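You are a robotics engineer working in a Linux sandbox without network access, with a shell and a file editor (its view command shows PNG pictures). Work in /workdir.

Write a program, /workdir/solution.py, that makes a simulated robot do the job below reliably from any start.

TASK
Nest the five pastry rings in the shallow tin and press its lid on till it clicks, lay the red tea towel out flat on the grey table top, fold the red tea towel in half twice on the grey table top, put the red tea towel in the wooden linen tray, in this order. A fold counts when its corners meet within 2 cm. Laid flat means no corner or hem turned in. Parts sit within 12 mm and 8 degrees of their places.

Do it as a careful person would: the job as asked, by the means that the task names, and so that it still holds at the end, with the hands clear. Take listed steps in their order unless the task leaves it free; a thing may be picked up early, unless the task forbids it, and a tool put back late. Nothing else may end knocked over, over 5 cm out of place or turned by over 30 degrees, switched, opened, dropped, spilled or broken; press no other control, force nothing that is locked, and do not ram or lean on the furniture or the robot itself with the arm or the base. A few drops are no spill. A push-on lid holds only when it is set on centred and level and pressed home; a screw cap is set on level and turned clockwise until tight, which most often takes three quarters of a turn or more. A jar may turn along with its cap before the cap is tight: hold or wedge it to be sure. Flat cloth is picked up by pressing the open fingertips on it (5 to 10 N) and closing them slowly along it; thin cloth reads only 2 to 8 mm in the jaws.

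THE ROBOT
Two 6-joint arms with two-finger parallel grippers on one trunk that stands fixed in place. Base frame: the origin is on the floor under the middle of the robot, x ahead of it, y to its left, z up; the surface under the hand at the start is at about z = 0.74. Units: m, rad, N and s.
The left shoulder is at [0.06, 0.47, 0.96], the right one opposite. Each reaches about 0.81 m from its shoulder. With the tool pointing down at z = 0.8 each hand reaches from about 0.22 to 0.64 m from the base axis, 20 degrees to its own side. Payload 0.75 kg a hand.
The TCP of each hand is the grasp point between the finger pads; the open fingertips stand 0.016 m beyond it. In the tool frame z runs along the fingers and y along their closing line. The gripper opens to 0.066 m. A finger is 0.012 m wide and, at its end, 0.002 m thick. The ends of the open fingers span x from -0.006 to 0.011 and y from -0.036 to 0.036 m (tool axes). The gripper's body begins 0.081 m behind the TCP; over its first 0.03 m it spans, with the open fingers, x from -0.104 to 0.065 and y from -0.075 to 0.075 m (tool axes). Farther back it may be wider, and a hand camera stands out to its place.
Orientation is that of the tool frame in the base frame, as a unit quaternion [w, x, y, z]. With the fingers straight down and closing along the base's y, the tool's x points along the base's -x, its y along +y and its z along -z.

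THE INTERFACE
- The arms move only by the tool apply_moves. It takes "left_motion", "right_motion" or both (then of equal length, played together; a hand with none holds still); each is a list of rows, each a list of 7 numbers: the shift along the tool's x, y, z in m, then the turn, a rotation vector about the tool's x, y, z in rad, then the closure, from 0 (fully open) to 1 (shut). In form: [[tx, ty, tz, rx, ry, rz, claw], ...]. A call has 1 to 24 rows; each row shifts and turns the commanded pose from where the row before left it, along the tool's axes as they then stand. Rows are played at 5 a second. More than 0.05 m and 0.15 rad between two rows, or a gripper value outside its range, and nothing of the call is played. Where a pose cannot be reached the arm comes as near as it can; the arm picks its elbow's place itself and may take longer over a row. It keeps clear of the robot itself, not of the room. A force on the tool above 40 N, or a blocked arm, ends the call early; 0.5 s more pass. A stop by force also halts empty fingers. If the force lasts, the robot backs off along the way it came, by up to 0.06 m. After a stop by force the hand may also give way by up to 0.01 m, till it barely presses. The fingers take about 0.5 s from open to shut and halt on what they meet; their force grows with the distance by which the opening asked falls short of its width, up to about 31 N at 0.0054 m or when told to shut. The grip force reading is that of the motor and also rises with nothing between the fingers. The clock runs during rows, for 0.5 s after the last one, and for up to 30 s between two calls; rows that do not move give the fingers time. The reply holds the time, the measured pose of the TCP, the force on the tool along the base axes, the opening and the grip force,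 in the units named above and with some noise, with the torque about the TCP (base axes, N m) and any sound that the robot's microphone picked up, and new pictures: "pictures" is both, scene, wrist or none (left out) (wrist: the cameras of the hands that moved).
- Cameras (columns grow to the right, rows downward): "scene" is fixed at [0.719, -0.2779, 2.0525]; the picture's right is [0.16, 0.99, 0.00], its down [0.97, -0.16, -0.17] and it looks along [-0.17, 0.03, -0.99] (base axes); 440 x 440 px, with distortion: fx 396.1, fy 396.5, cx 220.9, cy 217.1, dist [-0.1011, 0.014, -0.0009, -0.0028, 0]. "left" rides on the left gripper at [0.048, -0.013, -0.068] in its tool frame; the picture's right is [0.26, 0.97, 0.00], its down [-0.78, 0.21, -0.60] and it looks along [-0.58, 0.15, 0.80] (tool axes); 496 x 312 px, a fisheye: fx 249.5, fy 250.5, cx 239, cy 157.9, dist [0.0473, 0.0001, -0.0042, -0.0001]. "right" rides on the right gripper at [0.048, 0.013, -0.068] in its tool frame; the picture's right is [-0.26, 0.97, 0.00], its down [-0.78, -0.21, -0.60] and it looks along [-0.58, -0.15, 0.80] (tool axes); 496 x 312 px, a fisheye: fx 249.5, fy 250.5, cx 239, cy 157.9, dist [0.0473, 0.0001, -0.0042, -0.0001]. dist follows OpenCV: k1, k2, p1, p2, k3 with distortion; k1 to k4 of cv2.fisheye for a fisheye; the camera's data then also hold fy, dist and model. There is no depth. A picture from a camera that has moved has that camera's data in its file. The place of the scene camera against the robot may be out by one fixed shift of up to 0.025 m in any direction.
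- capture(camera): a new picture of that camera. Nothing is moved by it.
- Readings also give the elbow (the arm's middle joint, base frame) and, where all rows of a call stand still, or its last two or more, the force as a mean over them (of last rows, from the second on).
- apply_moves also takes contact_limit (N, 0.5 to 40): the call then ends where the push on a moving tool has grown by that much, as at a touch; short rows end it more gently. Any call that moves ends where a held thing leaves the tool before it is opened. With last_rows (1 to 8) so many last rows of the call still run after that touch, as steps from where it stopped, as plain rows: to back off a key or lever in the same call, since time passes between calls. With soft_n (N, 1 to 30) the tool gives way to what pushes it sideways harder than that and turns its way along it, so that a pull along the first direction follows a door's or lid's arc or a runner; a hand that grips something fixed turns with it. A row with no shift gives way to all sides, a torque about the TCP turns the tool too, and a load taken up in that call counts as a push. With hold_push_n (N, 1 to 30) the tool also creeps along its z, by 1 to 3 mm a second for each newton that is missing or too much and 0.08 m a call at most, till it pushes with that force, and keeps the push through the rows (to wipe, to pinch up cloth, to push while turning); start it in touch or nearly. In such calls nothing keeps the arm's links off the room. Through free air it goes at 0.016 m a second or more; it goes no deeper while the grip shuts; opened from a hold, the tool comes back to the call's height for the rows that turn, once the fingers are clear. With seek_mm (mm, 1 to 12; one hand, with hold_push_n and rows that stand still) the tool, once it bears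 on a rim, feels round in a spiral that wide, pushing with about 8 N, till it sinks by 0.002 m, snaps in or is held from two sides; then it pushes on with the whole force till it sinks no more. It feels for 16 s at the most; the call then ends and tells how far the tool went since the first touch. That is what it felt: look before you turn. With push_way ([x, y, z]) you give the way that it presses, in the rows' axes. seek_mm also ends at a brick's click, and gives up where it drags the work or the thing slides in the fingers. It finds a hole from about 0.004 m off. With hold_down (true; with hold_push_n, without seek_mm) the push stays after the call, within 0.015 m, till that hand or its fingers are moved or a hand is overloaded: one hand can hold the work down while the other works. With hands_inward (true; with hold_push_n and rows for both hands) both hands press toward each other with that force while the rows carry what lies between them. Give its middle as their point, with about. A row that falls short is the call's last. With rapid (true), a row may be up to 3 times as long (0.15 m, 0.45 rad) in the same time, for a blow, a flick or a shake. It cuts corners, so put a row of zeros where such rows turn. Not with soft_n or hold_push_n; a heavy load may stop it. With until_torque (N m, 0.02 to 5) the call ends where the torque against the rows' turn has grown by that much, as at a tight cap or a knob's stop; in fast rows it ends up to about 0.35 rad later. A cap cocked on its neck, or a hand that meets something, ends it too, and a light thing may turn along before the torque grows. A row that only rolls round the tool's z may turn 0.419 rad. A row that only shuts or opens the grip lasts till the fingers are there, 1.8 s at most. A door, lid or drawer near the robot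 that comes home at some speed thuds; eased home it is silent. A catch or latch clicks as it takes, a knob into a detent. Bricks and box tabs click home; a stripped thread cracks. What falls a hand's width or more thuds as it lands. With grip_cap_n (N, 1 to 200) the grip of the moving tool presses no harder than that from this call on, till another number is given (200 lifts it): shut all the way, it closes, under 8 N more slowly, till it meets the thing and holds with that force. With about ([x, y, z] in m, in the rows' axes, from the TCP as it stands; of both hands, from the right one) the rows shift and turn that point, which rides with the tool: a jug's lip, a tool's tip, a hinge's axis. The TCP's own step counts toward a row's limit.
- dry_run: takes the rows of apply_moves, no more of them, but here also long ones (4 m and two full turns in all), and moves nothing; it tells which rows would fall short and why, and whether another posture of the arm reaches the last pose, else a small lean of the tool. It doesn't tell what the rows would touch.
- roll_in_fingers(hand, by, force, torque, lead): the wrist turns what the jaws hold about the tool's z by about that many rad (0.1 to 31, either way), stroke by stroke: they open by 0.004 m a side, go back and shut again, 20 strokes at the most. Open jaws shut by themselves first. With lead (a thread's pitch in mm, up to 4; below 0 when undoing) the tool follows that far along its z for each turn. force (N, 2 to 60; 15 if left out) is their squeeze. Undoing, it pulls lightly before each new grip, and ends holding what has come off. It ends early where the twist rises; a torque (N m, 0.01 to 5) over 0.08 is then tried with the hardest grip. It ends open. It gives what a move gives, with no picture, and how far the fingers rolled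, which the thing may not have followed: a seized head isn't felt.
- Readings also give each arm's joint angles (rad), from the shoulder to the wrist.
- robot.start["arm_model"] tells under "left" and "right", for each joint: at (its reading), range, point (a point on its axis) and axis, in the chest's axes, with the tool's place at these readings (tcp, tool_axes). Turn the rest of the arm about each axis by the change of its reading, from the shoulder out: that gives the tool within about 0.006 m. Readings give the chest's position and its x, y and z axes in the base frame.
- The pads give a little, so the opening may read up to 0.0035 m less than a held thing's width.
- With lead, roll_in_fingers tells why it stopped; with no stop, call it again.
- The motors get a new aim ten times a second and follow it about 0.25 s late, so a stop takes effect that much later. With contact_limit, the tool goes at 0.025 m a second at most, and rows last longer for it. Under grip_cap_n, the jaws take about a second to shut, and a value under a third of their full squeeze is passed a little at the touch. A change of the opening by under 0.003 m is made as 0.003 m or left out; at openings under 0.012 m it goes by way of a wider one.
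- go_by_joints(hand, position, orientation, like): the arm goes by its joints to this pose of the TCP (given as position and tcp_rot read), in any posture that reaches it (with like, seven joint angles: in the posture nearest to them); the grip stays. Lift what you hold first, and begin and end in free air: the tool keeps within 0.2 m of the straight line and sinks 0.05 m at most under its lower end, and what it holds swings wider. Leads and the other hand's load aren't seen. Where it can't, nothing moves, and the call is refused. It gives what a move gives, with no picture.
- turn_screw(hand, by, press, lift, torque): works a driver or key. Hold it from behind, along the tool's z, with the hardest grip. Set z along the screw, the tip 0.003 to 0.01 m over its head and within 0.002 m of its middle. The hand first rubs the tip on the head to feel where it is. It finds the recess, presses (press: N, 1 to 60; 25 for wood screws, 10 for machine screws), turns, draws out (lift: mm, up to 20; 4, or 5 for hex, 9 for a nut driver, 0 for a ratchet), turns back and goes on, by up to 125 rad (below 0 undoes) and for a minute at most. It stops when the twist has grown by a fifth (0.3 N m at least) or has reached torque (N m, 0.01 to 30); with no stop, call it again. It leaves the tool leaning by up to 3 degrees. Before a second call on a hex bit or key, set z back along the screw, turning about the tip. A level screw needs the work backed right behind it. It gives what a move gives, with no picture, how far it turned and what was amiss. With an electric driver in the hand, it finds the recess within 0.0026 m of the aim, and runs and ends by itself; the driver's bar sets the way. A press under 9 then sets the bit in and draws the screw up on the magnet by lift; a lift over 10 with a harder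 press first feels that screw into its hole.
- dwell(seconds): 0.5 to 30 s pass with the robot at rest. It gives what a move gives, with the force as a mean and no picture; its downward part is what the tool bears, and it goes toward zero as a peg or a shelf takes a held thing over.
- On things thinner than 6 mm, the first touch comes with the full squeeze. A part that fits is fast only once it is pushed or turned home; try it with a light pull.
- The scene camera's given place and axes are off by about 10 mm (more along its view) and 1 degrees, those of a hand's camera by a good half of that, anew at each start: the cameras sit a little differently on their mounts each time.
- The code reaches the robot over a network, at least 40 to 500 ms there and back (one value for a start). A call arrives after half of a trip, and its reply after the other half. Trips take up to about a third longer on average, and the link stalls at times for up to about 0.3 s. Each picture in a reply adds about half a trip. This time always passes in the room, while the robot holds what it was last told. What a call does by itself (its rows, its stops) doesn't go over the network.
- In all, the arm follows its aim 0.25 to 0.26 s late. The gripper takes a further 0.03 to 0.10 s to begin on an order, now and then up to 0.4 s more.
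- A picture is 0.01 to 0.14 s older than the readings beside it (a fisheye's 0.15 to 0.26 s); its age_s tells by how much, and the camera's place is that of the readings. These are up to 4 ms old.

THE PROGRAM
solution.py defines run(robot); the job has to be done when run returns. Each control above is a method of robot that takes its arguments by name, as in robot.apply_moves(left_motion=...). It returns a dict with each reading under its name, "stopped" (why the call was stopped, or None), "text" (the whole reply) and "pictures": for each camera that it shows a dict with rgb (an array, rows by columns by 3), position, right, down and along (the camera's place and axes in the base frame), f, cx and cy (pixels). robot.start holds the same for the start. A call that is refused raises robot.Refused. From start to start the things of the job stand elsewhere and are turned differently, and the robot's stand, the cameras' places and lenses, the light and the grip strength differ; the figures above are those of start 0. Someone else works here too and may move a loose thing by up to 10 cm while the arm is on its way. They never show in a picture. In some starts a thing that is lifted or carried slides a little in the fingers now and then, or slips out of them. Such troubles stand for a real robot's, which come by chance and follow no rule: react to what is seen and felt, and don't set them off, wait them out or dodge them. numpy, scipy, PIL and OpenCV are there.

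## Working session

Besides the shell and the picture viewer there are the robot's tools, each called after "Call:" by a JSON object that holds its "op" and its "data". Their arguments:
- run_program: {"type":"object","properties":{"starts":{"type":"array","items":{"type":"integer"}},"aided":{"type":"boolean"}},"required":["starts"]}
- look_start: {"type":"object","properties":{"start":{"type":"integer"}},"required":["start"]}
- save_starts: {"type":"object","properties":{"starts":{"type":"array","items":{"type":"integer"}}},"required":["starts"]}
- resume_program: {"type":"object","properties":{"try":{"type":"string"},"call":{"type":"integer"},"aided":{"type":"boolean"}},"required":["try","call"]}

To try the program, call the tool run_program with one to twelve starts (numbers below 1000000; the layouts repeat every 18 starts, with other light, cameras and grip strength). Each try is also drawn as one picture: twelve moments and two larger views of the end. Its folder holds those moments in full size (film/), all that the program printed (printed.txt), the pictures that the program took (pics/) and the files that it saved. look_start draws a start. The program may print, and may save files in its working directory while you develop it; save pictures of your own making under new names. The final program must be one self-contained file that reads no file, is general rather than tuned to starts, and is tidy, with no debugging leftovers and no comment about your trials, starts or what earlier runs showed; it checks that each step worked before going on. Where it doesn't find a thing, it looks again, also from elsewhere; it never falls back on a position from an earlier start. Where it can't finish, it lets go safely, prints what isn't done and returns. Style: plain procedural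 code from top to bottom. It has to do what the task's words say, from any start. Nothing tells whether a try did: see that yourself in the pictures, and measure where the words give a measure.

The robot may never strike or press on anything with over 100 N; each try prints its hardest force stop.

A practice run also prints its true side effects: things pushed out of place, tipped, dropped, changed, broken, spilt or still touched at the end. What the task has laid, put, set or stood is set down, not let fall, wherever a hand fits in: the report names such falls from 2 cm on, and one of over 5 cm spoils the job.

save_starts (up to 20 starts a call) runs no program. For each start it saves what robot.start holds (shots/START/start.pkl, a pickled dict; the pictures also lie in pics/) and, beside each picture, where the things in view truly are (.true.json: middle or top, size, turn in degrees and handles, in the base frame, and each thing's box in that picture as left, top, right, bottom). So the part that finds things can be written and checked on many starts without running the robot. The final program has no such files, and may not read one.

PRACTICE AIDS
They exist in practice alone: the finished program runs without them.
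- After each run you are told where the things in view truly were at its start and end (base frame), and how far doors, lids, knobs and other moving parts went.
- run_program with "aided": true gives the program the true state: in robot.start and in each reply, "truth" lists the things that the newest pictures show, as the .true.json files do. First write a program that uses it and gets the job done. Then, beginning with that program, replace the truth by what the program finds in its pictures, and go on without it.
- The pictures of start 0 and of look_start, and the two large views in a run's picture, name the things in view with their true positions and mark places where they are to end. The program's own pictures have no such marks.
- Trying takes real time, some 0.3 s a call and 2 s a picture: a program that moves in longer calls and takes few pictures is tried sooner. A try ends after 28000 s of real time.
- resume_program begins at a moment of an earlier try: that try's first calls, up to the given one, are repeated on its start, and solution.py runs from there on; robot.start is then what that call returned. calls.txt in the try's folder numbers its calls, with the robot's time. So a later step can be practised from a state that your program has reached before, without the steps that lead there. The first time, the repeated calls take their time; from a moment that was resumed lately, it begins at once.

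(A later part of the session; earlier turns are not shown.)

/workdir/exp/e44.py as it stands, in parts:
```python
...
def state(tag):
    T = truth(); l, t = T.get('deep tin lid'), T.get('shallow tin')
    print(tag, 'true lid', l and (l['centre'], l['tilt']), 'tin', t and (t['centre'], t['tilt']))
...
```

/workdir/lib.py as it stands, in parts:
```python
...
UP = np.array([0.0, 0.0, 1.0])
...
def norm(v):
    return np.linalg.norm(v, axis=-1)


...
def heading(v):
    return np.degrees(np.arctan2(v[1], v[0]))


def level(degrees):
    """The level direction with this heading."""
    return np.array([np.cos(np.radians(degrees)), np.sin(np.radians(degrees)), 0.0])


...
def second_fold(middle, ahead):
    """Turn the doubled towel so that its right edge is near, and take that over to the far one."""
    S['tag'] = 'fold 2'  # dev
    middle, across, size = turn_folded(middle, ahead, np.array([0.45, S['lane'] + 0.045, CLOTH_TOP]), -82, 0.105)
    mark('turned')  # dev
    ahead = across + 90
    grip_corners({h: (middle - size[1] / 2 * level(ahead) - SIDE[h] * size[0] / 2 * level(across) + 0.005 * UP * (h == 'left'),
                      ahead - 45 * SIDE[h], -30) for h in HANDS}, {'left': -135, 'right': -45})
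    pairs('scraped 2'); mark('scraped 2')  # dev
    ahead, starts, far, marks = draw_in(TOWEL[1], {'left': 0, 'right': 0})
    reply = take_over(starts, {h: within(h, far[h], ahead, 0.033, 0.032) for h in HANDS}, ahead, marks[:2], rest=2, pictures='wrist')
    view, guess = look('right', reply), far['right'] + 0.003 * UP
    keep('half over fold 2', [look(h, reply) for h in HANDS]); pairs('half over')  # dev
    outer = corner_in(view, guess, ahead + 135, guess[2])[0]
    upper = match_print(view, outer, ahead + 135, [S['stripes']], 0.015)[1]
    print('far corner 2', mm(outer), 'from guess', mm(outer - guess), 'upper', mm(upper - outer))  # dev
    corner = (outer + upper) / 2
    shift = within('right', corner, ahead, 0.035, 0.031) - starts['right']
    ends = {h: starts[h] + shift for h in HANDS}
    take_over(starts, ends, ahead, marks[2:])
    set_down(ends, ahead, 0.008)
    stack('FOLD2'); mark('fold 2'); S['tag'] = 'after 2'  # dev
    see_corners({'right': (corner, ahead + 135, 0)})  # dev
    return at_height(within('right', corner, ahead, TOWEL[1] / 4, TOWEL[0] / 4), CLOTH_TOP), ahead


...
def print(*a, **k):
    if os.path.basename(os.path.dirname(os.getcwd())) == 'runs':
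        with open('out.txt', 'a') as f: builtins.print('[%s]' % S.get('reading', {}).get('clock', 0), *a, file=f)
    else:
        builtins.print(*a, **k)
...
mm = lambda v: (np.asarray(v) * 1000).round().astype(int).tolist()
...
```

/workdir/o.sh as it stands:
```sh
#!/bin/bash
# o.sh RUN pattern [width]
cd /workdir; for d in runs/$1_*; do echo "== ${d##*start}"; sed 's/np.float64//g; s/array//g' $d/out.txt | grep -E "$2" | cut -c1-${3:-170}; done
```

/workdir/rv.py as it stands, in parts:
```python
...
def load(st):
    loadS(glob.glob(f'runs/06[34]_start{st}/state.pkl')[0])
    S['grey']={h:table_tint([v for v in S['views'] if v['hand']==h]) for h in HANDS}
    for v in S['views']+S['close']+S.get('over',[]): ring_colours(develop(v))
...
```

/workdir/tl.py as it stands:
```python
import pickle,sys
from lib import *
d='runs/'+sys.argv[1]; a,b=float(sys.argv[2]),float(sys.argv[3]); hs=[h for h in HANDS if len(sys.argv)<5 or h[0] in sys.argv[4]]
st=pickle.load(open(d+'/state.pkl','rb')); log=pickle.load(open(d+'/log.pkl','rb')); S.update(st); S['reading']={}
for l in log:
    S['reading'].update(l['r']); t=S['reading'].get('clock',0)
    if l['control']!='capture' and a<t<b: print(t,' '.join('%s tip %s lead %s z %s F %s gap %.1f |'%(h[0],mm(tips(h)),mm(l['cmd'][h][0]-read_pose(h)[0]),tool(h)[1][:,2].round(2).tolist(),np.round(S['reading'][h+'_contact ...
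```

```bash
cd /workdir; python3 tl.py 121_start36 177 183 r | cut -c1-130; echo; python3 tl.py 121_start38 218 229 r | cut -c1-130; cat pc.py; ./o.sh 120 'FOLD1|excess|FOLD2 A,|TRAY A,' 110
```

```text
178.3 r tip [257, -345, 743] lead [-2, 0, -2] z [-0.24, -0.24, -0.94] F [-5, -4, 5] gap 2.3 |  
179.3 r tip [257, -344, 743] lead [-4, -3, 1] z [-0.23, -0.23, -0.95] F [5, 3, -3] gap 2.3 |  
180.7 r tip [256, -345, 742] lead [-14, -8, -7] z [-0.22, -0.23, -0.95] F [7, 4, 20] gap 2.3 |  
181.8 r tip [251, -351, 746] lead [-20, -15, -5] z [-0.23, -0.24, -0.94] F [-2, 0, 8] gap 20.5 | stopped in row 3 (right hand): th

218.6 r tip [266, -319, 744] lead [-3, -5, 1] z [-0.16, 0.21, -0.97] F [4, 4, -3] gap 54.1 |  
220.0 r tip [266, -319, 744] lead [-11, -10, -8] z [-0.15, 0.22, -0.96] F [2, 1, 22] gap 53.8 |  
220.8 r tip [266, -320, 745] lead [-11, -11, -9] z [-0.11, 0.25, -0.96] F [3, 1, 32] gap 53.6 |  
221.6 r tip [267, -321, 745] lead [-12, -7, -9] z [-0.18, 0.2, -0.96] F [-2, -2, 25] gap 54.1 |  
222.4 r tip [267, -321, 744] lead [-12, -8, -8] z [-0.17, 0.21, -0.96] F [1, -1, 23] gap 53.4 |  
223.2 r tip [267, -321, 744] lead [-12, -8, -8] z [-0.15, 0.22, -0.96] F [5, 2, 26] gap 53.8 |  
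224.1 r tip [267, -321, 744] lead [-12, -8, -8] z [-0.14, 0.22, -0.96] F [5, -1, 26] gap 53.8 |  
226.3 r tip [269, -318, 744] lead [-4, -3, -8] z [-0.15, 0.23, -0.96] F [0, 0, 2] gap 31.7 | stopped in row 6 (right hand): the he
227.9 r tip [279, -310, 744] lead [-2, -1, -8] z [-0.12, 0.25, -0.96] F [-4, -3, 24] gap 9.9 | stopped in row 6 (right hand): the 
import sys,glob,pickle
from lib import *
from viz import *
# pc.py cols size 'tag:hand:corner,..' RUN... : rectified crops round a true corner, with the true corners marked
cols=int(sys.argv[1]); size=float(sys.argv[2]); ims=[]; step=size*2/330
for r in sys.argv[4:]:
  for d in sorted(glob.glob('runs/%s*'%r)):
    st=pickle.load(open(d+'/state.pkl','rb')); P=st['pics']
    for t in sys.argv[3].split(','):
        tag,hand,k=t.split(':'); m=[p for p in P if p.get('tag')==tag and p['hand'].startswith(hand)]
        if not m: ims.append(np.zeros((330,330,3),np.uint8)); continue
        v=m[-1]; pr=min(st['pairs'],key=lambda q:abs(q[1]-v['clock'])); c=pr[2]; o=c['ABCD'.index(k)]; mid=o+0.55*size*unit(at_height(c.mean(0)-o,0)+1e-9)*(norm(c.mean(0)-o)>0.05)
        G=plane(mid-size,mid+size-1e-9,0.745,step)[:330,:330]; im=np.ascontiguousarray(sample(v['rgb'],project(v,G))[::-1,::-1,::-1])
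        for n,q in zip('ABCD',c):
            q=on_plane(v,project(v,q),0.745); px=tuple(int(x) for x in (329-((q[:2]-G[0,0,:2])/step))[::-1])
            cv2.circle(im,px,2,(255,255,0),-1); cv2.putText(im,n,(px[0]+3,px[1]-3),0,0.4,(255,255,0),1)
        ims.append(text(im,'%s %s'%(d[5:].replace('_start','/'),t)))
grid(ims,cols)
== 36
[197.6] excess 0 span 288
[222.9] FOLD1 A-D [6, -3, 10] B-C [8, 8, 5] C [544, -362, 742] D [530, -9, 741] top 0.759 open 0.51 spread 353
[324.6] STACK FOLD2 A,B,C from D [[-1, -8, 8], [0, -7, 10], [-10, 18, 16]] spread 29 xy 28
[444.9] STACK TRAY A,B,C from D [[11, -5, 7], [14, -8, 8], [-1, -19, 17]] spread 26 xy 19
== 37
[180.7] excess 56 span 341
[207.0] FOLD1 A-D [1, 6, 15] B-C [8, 29, 6] C [542, -293, 741] D [563, 59, 741] top 0.759 open 0.52 spread 359
[321.1] STACK FOLD2 A,B,C from D [[13, -3, 6], [-22, -4, 21], [9, 8, 4]] spread 38 xy 35
[444.5] STACK TRAY A,B,C from D [[3, 16, 5], [-1, 14, 9], [-3, -19, 5]] spread 36 xy 36
== 38
[215.0] excess 0 span 287
[241.1] FOLD1 A-D [12, -23, 0] B-C [-25, 13, 19] C [579, -328, 743] D [538, 20, 747] top 0.762 open 0.51 sprea
[361.4] STACK FOLD2 A,B,C from D [[-19, -22, 0], [4, -2, 0], [-4, -4, 6]] spread 30 xy 30
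== 40
[189.5] excess 0 span 293
[216.4] FOLD1 A-D [8, -27, 3] B-C [24, 25, 0] C [554, -319, 741] D [545, 34, 741] top 0.763 open 0.48 spread 3
[344.0] STACK FOLD2 A,B,C from D [[-12, -12, 2], [-54, -8, 33], [-254, 65, 3]] spread 262 xy 262
[462.8] STACK TRAY A,B,C from D [[4, -2, 20], [-19, 38, 36], [-128, -223, 18]] spread 283 xy 283
== 41
[168.3] excess 8 span 290
[197.8] FOLD1 A-D [6, -16, 18] B-C [5, 3, 12] C [542, -263, 741] D [532, 89, 741] top 0.759 open 0.51 spread 3
[300.0] STACK FOLD2 A,B,C from D [[-6, -14, 2], [-6, -19, 7], [-10, -4, 7]] spread 21 xy 20
[414.8] STACK TRAY A,B,C from D [[16, -8, 2], [20, -5, 7], [12, -19, 12]] spread 25 xy 22
== 43
== 44
[202.7] excess 2 span 291
[231.9] FOLD1 A-D [0, -10, 13] B-C [-3, 15, 10] C [541, -288, 743] D [541, 64, 741] top 0.76 open 0.51 spread 
[348.1] STACK FOLD2 A,B,C from D [[-1, -6, 9], [-7, -18, 13], [-20, -8, 9]] spread 23 xy 22
== 45
[189.7] excess 1 span 289
[217.1] FOLD1 A-D [-4, -10, 17] B-C [3, 7, 4] C [533, -343, 744] D [539, 8, 741] top 0.76 open 0.51 spread 351
[339.4] STACK FOLD2 A,B,C from D [[1, -3, 3], [-1, 2, 16], [-3, 9, 9]] spread 16 xy 13
[454.9] STACK TRAY A,B,C from D [[5, -7, 2], [1, -8, 16], [-5, -15, 11]] spread 19 xy 16
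== 46
== 47
[264.7] excess 2 span 288
[288.8] FOLD1 A-D [4, -30, 3] B-C [-41, 19, 26] C [563, -330, 745] D [542, 22, 741] top 0.771 open 0.48 spread
[415.8] STACK FOLD2 A,B,C from D [[-21, -3, 3], [-42, -6, 5], [-222, 39, 14]] spread 226 xy 225
== 48
== 51
[181.9] excess 0 span 286
[209.6] FOLD1 A-D [6, -4, 1] B-C [6, 11, 15] C [537, -327, 741] D [544, 26, 741] top 0.76 open 0.52 spread 353
[310.5] STACK FOLD2 A,B,C from D [[-1, -8, 1], [18, -3, 0], [-6, -2, 16]] spread 29 xy 24
[424.6] STACK TRAY A,B,C from D [[8, -2, 1], [8, 7, 14], [5, -24, 8]] spread 32 xy 31
```

```bash
cd /workdir; cp -r src src_ctx19; cat > solution.py <<'E'
import time
def run(robot):
    t = time.time()
    robot.dwell(seconds=8)
    print('from', round(t % 10000, 1), 'to', round(time.time() % 10000, 1))
E
```

```text
(no output)
```

Call:
{"op": "run_program", "data": {"starts": [36], "aided": true}}

```text
start 36: the program ran to its end; ended at 9 s after 1 calls; force stops 0; side effects: none; picture: runs/122_start36/film.png
truly, at the start (base frame, m): shallow tin middle [0.339, 0.064, 0.759], turned 12.0 degrees; purple pastry ring middle [0.43, 0.159, 0.767], turned 83.0 degrees; blue pastry ring middle [0.223, 0.054, 0.767], turned -85.0 degrees; green pastry ring middle [0.226, 0.109, 0.767], turned 100.0 degrees; yellow pastry ring middle [0.298, 0.187, 0.767], turned 65.0 degrees; red pastry ring middle [0.439, 0.094, 0.767], turned 114.0 degrees; deep tin lid middle [0.594, 0.084, 0.772], turned 84.0 degrees; red tea towel middle [0.387, -0.171, 0.757], its own corners [[0.265, -0.097, 0.77], [0.3, -0.291, 0.741], [0.528, -0.259, 0.755], [0.511, -0.104, 0.741]], 25% lying open; grey table top top [0.548, -0.173, 0.74], turned -90.0 degrees; linen tray top [0.399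, -0.49, 0.746], turned -100.0 degrees; pastry board middle [0.311, 0.111, 0.746], turned -85.0 degrees; wooden linen tray middle [0.399, -0.49, 0.757], turned -100.0 degrees; wooden coaster middle [0.548, 0.128, 0.744], turned -83.0 degrees
truly, at the end (base frame, m): shallow tin middle [0.339, 0.064, 0.759], turned 12.0 degrees; purple pastry ring middle [0.43, 0.159, 0.767], turned 83.0 degrees; blue pastry ring middle [0.223, 0.054, 0.767], turned -85.0 degrees; green pastry ring middle [0.226, 0.109, 0.767], turned 100.0 degrees; yellow pastry ring middle [0.298, 0.187, 0.767], turned 65.0 degrees; red pastry ring middle [0.439, 0.094, 0.767], turned 114.0 degrees; deep tin lid middle [0.594, 0.084, 0.772], turned 84.0 degrees; red tea towel middle [0.387, -0.171, 0.757], its own corners [[0.265, -0.097, 0.77], [0.3, -0.291, 0.741], [0.528, -0.259, 0.755], [0.511, -0.104, 0.741]], 25% lying open; grey table top top [0.548, -0.173, 0.74], turned -90.0 degrees; linen tray top [0.399, -0.49, 0.746], turned -100.0 degrees; pastry board middle [0.311, 0.111, 0.746], turned -85.0 degrees; wooden linen tray middle [0.399, -0.49, 0.757], turned -100.0 degrees; wooden coaster middle [0.548, 0.128, 0.744], turned -83.0 degrees
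from 217.1 to 224.2
```

Call:
{"op": "run_program", "data": {"starts": [37], "aided": true}}

```text
start 37: the program ran to its end; ended at 9 s after 1 calls; force stops 0; side effects: none; picture: runs/123_start37/film.png
truly, at the start (base frame, m): shallow tin middle [0.378, 0.142, 0.759], turned -90.0 degrees; purple pastry ring middle [0.481, 0.174, 0.767], turned -34.0 degrees; blue pastry ring middle [0.491, 0.275, 0.767], turned 20.0 degrees; green pastry ring middle [0.259, 0.188, 0.767], turned 95.0 degrees; yellow pastry ring middle [0.355, 0.245, 0.767], turned -156.0 degrees; red pastry ring middle [0.512, 0.09, 0.762], turned 91.0 degrees; deep tin lid middle [0.641, 0.168, 0.773], turned 68.0 degrees; red tea towel middle [0.437, -0.121, 0.757], its own corners [[0.315, -0.047, 0.77], [0.35, -0.241, 0.741], [0.578, -0.209, 0.755], [0.561, -0.054, 0.741]], 25% lying open; grey table top top [0.598, -0.123, 0.74], turned -90.0 degrees; linen tray top [0.438, -0.451, 0.746], turned -74.0 degrees; pastry board middle [0.378, 0.187, 0.746], turned -90.0 degrees; wooden linen tray middle [0.438, -0.451, 0.757], turned -74.0 degrees
truly, at the end (base frame, m): shallow tin middle [0.378, 0.142, 0.759], turned -90.0 degrees; purple pastry ring middle [0.481, 0.174, 0.767], turned -34.0 degrees; blue pastry ring middle [0.491, 0.275, 0.767], turned 20.0 degrees; green pastry ring middle [0.259, 0.188, 0.767], turned 95.0 degrees; yellow pastry ring middle [0.355, 0.245, 0.767], turned -156.0 degrees; red pastry ring middle [0.512, 0.09, 0.762], turned 91.0 degrees; deep tin lid middle [0.641, 0.168, 0.773], turned 68.0 degrees; red tea towel middle [0.437, -0.121, 0.757], its own corners [[0.315, -0.047, 0.77], [0.35, -0.241, 0.741], [0.578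, -0.209, 0.755], [0.561, -0.054, 0.741]], 25% lying open; grey table top top [0.598, -0.123, 0.74], turned -90.0 degrees; linen tray top [0.438, -0.451, 0.746], turned -74.0 degrees; pastry board middle [0.378, 0.187, 0.746], turned -90.0 degrees; wooden linen tray middle [0.438, -0.451, 0.757], turned -74.0 degrees
from 276.2 to 284.9
```

```bash
cd /workdir; python3 pc.py 6 0.06 'after 1:l:D,after 1:r:C' 120_start36 120_start37 120_start41 120_start44 120_start45 120_start51 121_start41 121_start43 121_start46; ./o.sh 121 'FOLD1' 60
```

```text
== 36
== 37
== 38
== 40
    pairs('FOLD1'); mark('fold 1'); S['tag'] = 'after 1'  # 
== 41
[322.7] FOLD1 A-D [5, -20, 20] B-C [1, 11, 9] C [534, -271, 
== 43
[323.3] FOLD1 A-D [6, -1, 11] B-C [9, 19, 14] C [534, -330, 
== 44
== 45
== 46
[315.1] FOLD1 A-D [14, -16, 14] B-C [-3, 1, 14] C [567, -337
== 47
== 48
== 51
```

View /workdir/v/a.png

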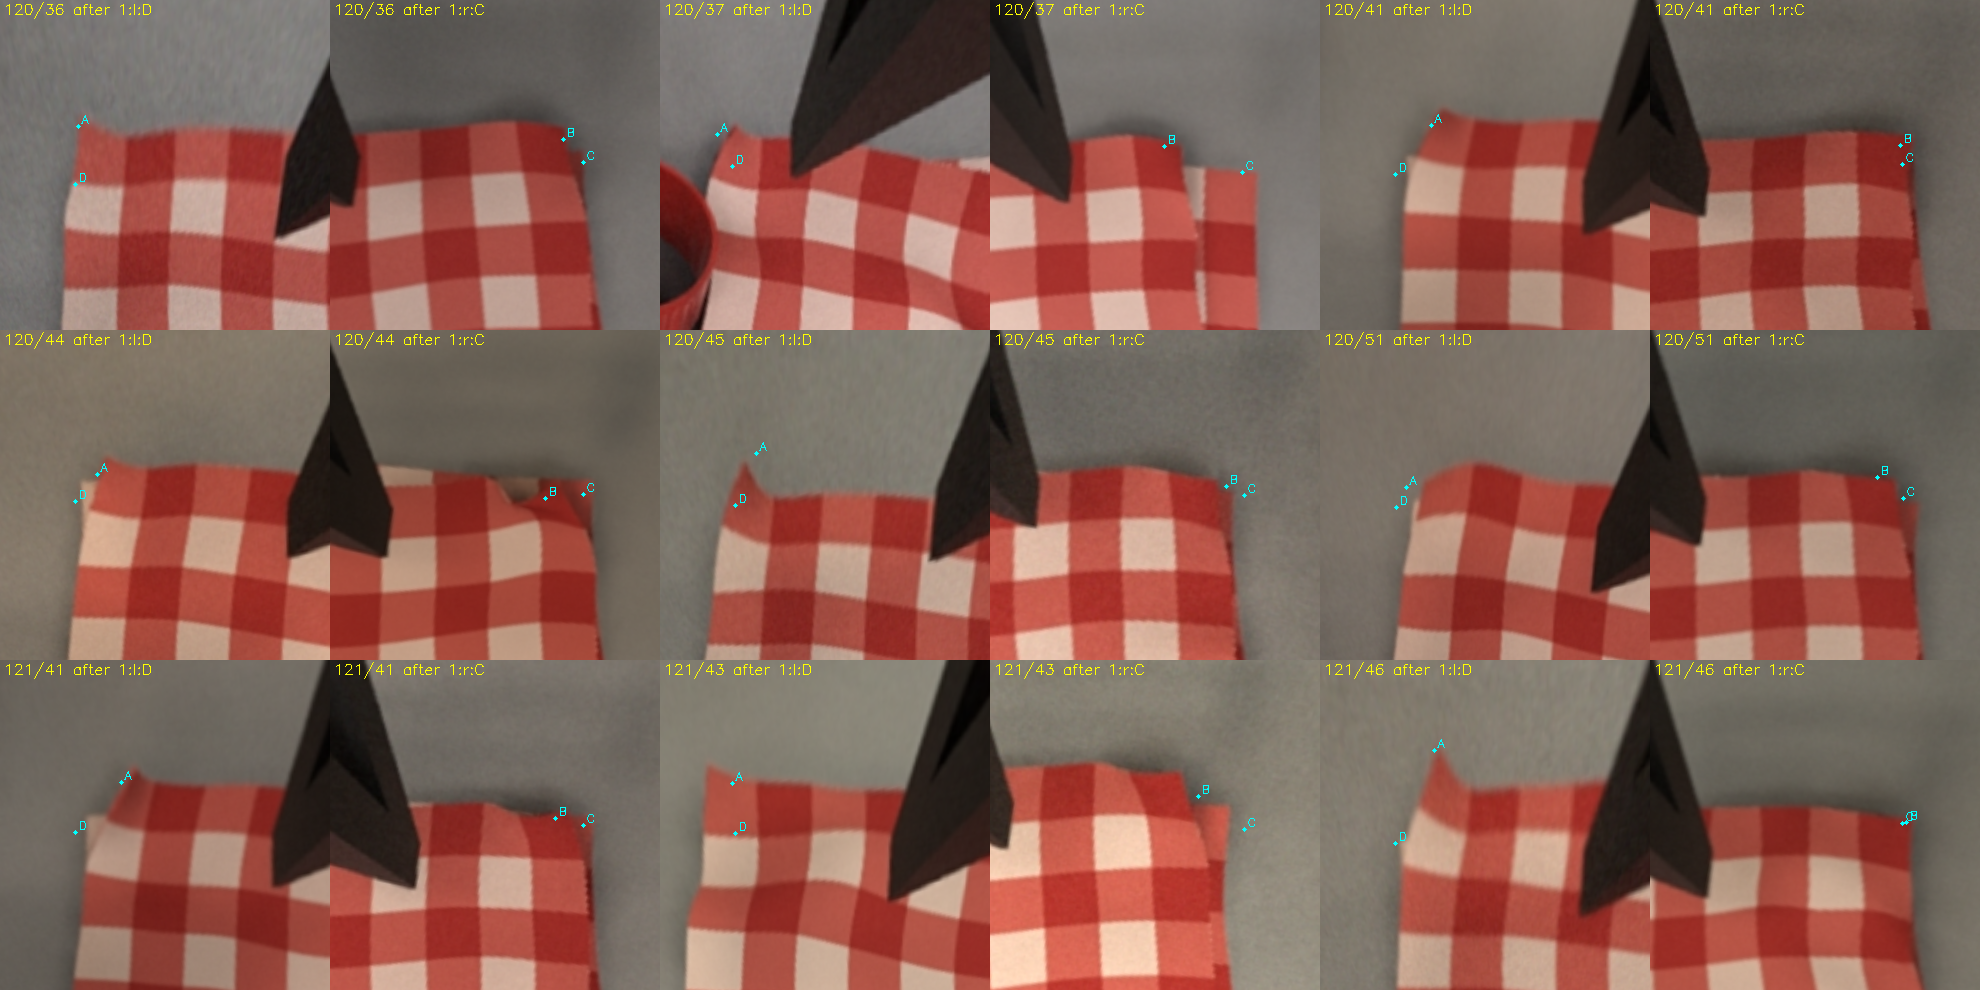

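```bash
cd /workdir; cat > t140.py <<'E'
import sys,glob,pickle,re
from lib import *
# layers relative to D, in the quarter's frame (ahead = away from the spine, left = toward the crease)
for d in sorted(glob.glob('runs/%s_start*'%sys.argv[1])):
    st=pickle.load(open(d+'/state.pkl','rb')); P=st.get('pairs',[]); out=open(d+'/out.txt').read()
    ways=[(float(a),float(b)) for a,b in re.findall(r'\[([\d.]+)\] folded .*\] (\S+)',out)]
    t2=[p[1] for p in P if p[0]=='FOLD2']
    if not t2: continue
    print(d[5:])
    for tag,t,c,tp in P:
        if tag in sys.argv[2].split(',') and t>t2[0]-15:
            w=[w for w in ways if w[0]<=t+0.1][-1][1]
            a=w+90 if t<=t2[0] else w
            M=np.array([level(a),level(a+90),UP])
            print('  %-8s'%tag,'A %-15s B %-15s C %-15s'%tuple(mm(M@(c[k]-c[3])) for k in range(3)),'xy',round(1000*max(norm((p-q)[:2]) for p in c for q in c)),'D',mm(c[3]),'tip',mm(tp['right']))
E
python3 t140.py 120 'down,opened,combed,FOLD2,spun,gripped,laid,TRAY' | grep -A8 -E 'start(36|41|45|51|44)'
```

```text
120_start36
  down     A [-4, -6, 10]    B [-40, 18, 34]   C [-28, 29, 28]   xy 43 D [499, -280, 741] tip [469, -267, 750]
  opened   A [-4, -6, 11]    B [-31, 26, 25]   C [-22, 31, 23]   xy 42 D [496, -278, 741] tip [474, -272, 749]
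  combed   A [-5, -6, 10]    B [-3, -5, 13]    C [-8, 20, 17]    xy 26 D [499, -282, 741] tip [511, -296, 758]
  FOLD2    A [-2, -8, 8]     B [-1, -7, 10]    C [-7, 19, 16]    xy 28 D [498, -282, 741] tip [510, -296, 806]
  spun     A [-2, -8, 8]     B [0, -7, 10]     C [-7, 17, 17]    xy 26 D [537, -74, 741] tip [350, -162, 972]
  gripped  A [-3, -9, 6]     B [-3, -9, 8]     C [-10, 10, 17]   xy 20 D [538, -86, 741] tip [408, -180, 765]
  laid     A [-2, -11, 7]    B [-5, -15, 8]    C [-18, -1, 18]   xy 19 D [514, -409, 747] tip [401, -536, 761]
  TRAY     A [-3, -12, 7]    B [-6, -15, 8]    C [-19, -2, 17]   xy 19 D [515, -408, 747] tip [400, -534, 838]
--
120_start41
  down     A [-13, -5, 17]   B [-49, 13, 36]   C [-36, 24, 20]   xy 50 D [482, -178, 741] tip [449, -167, 746]
  opened   A [-10, -11, 11]  B [-16, -13, 18]  C [-14, 17, 24]   xy 30 D [478, -177, 741] tip [460, -173, 748]
  combed   A [-8, -13, 2]    B [-8, -18, 6]    C [-10, -1, 9]    xy 20 D [480, -179, 741] tip [491, -193, 755]
  FOLD2    A [-8, -13, 2]    B [-9, -18, 7]    C [-10, -2, 7]    xy 20 D [480, -180, 741] tip [491, -194, 805]
  spun     A [-7, -14, 2]    B [-5, -19, 6]    C [-11, -6, 10]   xy 20 D [499, 72, 741] tip [329, -55, 971]
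  gripped  A [-8, -13, 2]    B [-7, -18, 6]    C [-14, -4, 11]   xy 20 D [506, 64, 741] tip [415, -80, 766]
  laid     A [-10, -14, 2]   B [-8, -19, 7]    C [-18, -8, 12]   xy 21 D [539, -255, 747] tip [448, -408, 759]
  TRAY     A [-10, -15, 2]   B [-8, -19, 7]    C [-20, -9, 12]   xy 22 D [539, -254, 747] tip [444, -409, 835]
120_start44
  down     A [-4, -6, 10]    B [-62, 14, 39]   C [-53, 20, 22]   xy 63 D [486, -199, 741] tip [444, -181, 748]
  opened   A [-5, -5, 12]    B [-31, 3, 40]    C [-31, 5, 27]    xy 31 D [481, -201, 741] tip [454, -188, 749]
  combed   A [-1, -7, 8]     B [-8, -17, 10]   C [-21, -6, 11]   xy 22 D [482, -203, 741] tip [486, -208, 757]
  FOLD2    A [-2, -6, 9]     B [-9, -17, 13]   C [-21, -6, 9]    xy 22 D [480, -204, 741] tip [487, -207, 810]
  spun     A [-1, -7, 9]     B [-10, -19, 11]  C [-23, -13, 9]   xy 26 D [545, 17, 741] tip [330, -58, 972]
  gripped  A [-1, -7, 9]     B [-9, -18, 12]   C [-23, -13, 9]   xy 26 D [546, 19, 741] tip [408, -77, 766]
120_start45
  down     A [-15, 2, 18]    B [-40, 28, 26]   C [-35, 37, 34]   xy 51 D [509, -238, 741] tip [471, -213, 748]
  opened   A [-5, 1, 17]     B [-18, 19, 33]   C [-27, 28, 37]   xy 39 D [502, -234, 742] tip [475, -213, 748]
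  combed   A [0, -3, 7]      B [0, 3, 19]      C [-2, 11, 14]    xy 14 D [507, -241, 741] tip [517, -238, 760]
  FOLD2    A [0, -3, 3]      B [-1, 2, 16]     C [-1, 9, 9]      xy 13 D [507, -242, 741] tip [514, -239, 806]
  spun     A [2, -3, 3]      B [1, 3, 17]      C [-2, 8, 10]     xy 12 D [534, -9, 741] tip [349, -116, 972]
  gripped  A [2, -3, 3]      B [0, 2, 16]      C [-2, 8, 10]     xy 12 D [530, -5, 741] tip [424, -135, 766]
  laid     A [-7, -4, 2]     B [-8, 0, 16]     C [-13, 7, 11]    xy 15 D [511, -399, 747] tip [420, -554, 760]
  TRAY     A [-7, -4, 2]     B [-8, 0, 16]     C [-14, 6, 11]    xy 16 D [511, -398, 747] tip [420, -550, 836]
--
120_start51
  down     A [-3, -8, 0]     B [-64, 22, 40]   C [-53, 34, 8]    xy 68 D [495, -206, 741] tip [439, -187, 748]
  opened   A [-3, -8, 0]     B [-31, 18, 49]   C [-63, 25, 22]   xy 69 D [494, -206, 741] tip [448, -194, 749]
  combed   A [-3, -8, 0]     B [16, -4, 0]     C [-7, 0, 18]     xy 23 D [496, -208, 741] tip [479, -215, 755]
  FOLD2    A [-2, -8, 1]     B [18, -4, 0]     C [-6, -2, 16]    xy 24 D [496, -207, 741] tip [480, -214, 807]
  spun     A [-3, -8, 0]     B [15, -9, 0]     C [-10, -5, 15]   xy 25 D [559, -6, 741] tip [348, -100, 972]
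  gripped  A [-3, -8, 0]     B [14, -10, 0]    C [-10, -5, 15]   xy 25 D [562, -8, 741] tip [429, -113, 766]
  laid     A [-1, -8, 1]     B [8, -7, 15]     C [-23, -9, 8]    xy 31 D [559, -337, 747] tip [431, -486, 761]
  TRAY     A [-1, -8, 1]     B [8, -7, 14]     C [-23, -9, 8]    xy 31 D [559, -337, 747] tip [431, -486, 840]
```

```bash
cd /workdir; python3 pc.py 6 0.07 'fold 2:r:C,after 2:r:D' 120_start36 120_start37 120_start41 120_start44 120_start45 120_start51; ./o.sh 120 'far corner 2|pin off' 100 | grep -A4 -E '== (36|41|44|45|51)' | grep -v '^--'
```

```text
== 36
[209.2] pin off [0, -1, 6]
[300.5] far corner 2 [505, -287, 746] from guess [22, -13, 0] upper [3, -1, 0]
[312.8] pin off [3, -2, 10]
== 37
== 41
[183.5] pin off [1, 0, 3]
[274.0] far corner 2 [490, -190, 746] from guess [11, -15, 0] upper [1, -2, 0]
[289.9] pin off [-1, 0, 6]
== 43
== 44
[217.3] pin off [-2, -1, 4]
[314.7] far corner 2 [482, -205, 746] from guess [7, -30, 0] upper [3, -2, 0]
[333.5] pin off [0, 1, 8]
== 45
[205.0] pin off [0, -1, 2]
[310.3] far corner 2 [512, -230, 746] from guess [15, -13, 0] upper [2, -1, 0]
[325.5] pin off [0, -3, 8]
== 46
== 51
[196.6] pin off [0, 1, 3]
[286.8] far corner 2 [475, -214, 746] from guess [1, 2, 0] upper [6, 2, 0]
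[299.8] pin off [1, 1, 8]
```

View /workdir/v/a.png

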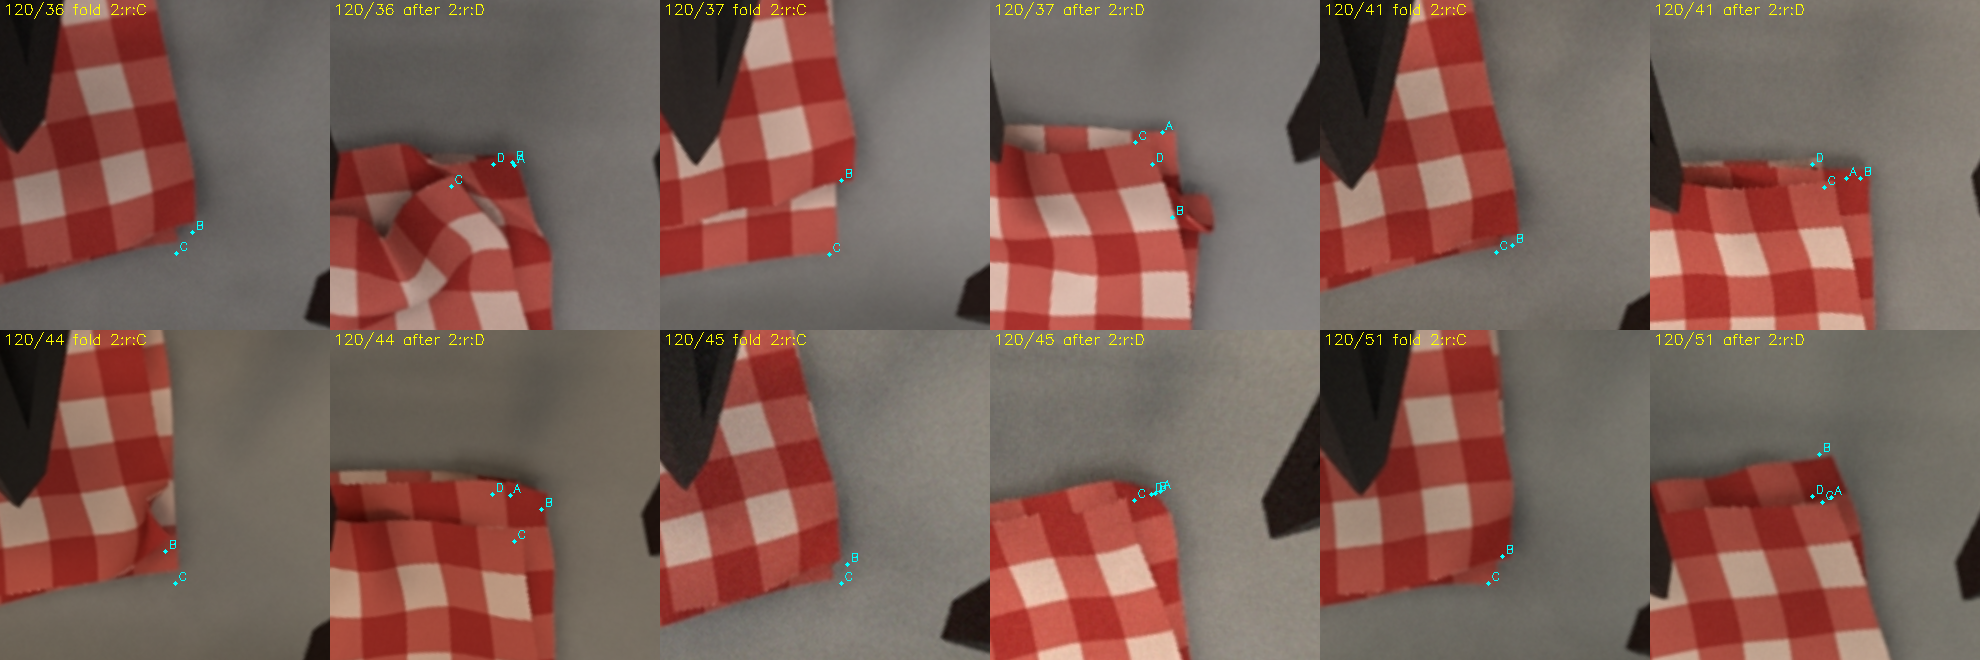

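```bash
cd /workdir; cat > t141.py <<'E'
import sys,glob,pickle,re
from lib import *
for d in sorted(sum([glob.glob('runs/%s_start*'%r) for r in sys.argv[1:]],[])):
    try: st=pickle.load(open(d+'/state.pkl','rb'))
    except Exception: continue
    P=st.get('pairs',[]); t2=[p for p in P if p[0]=='FOLD2']
    if not t2: continue
    before=[p for p in P if p[0]=='fold 2' and p[1]<t2[0][1]]; sc=[p for p in P if p[0]=='scraped 2']
    if not before: continue
    c0=before[-1][2]; a=heading(c0[3]-c0[2]); M=np.array([level(a),level(a+90),UP]); c=t2[0][2]
    bc0=M@(c0[1]-c0[2])*[-1,1,1]; bc=M@(c[1]-c[2]); s=sc[-1]
    print(d[5:].replace('_start','/'),'before %-14s'%mm(bc0),'in jaws B %-14s C %-14s'%(mm(M@(s[2][1]-s[3]['right'])),mm(M@(s[2][2]-s[3]['right']))),'after %-14s'%mm(bc),'change %-10s'%mm((bc-bc0)[:2]),'mid-D',mm(M@((c[1]+c[2])/2-(c[3]+c[0])/2))[:2])
E
python3 t141.py 11[0-9] 120 2>&1 | tail -50
```

```text
118/41 before [-10, -2, 0]   in jaws B [3, -5, 31]    C [-2, 3, 13]    after [1, 0, -2]     change [11, 2]    mid-D [-4, -11]
118/42 before [-20, 10, 12]  in jaws B [7, -5, 13]    C [-2, 3, 11]    after [-7, 9, -6]    change [12, -1]   mid-D [24, 8]
118/46 before [-13, 5, 1]    in jaws B [5, -5, 31]    C [1, -1, 24]    after [-7, -3, 0]    change [7, -8]    mid-D [46, 16]
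120/36 before [-8, -7, 5]    in jaws B [-2, -1, 28]   C [-12, 6, 19]   after [6, -26, -6]   change [14, -19]  mid-D [-3, 10]
120/37 before [-30, -7, 6]   in jaws B [13, -17, 28]  C [-1, 2, 23]    after [-32, -9, 17]  change [-1, -2]   mid-D [-13, 5]
120/38 before [-17, 24, 19]  in jaws B [-12, 5, 5]    C [-10, -1, 26]  after [8, 0, -6]     change [25, -24]  mid-D [11, 6]
120/40 before [-25, -22, 0]  in jaws B [-2, -2, 4]    C [-31, -8, -21] after [187, -102, 30] change [212, -80] mid-D [-141, 56]
120/41 before [-3, -6, 13]   in jaws B [-2, -1, 35]   C [-8, 6, 15]    after [1, -15, 0]    change [5, -10]   mid-D [-6, -4]
120/44 before [-14, 3, 9]    in jaws B [-3, -5, 36]   C [-3, -2, 17]   after [12, -11, 4]   change [26, -15]  mid-D [-14, -8]
120/45 before [-7, -3, 4]    in jaws B [-1, -4, 18]   C [-9, 4, 24]    after [1, -7, 7]     change [8, -4]    mid-D [-1, 7]
120/47 before [-16, 42, 22]  in jaws B [-10, 13, 4]   C [-2, -8, 8]    after [166, -82, -9] change [183, -124] mid-D [-115, 43]
120/51 before [-12, -5, 16]  in jaws B [1, 5, 35]     C [-4, 7, 0]     after [24, -3, -16]  change [35, 2]    mid-D [7, 1]
```

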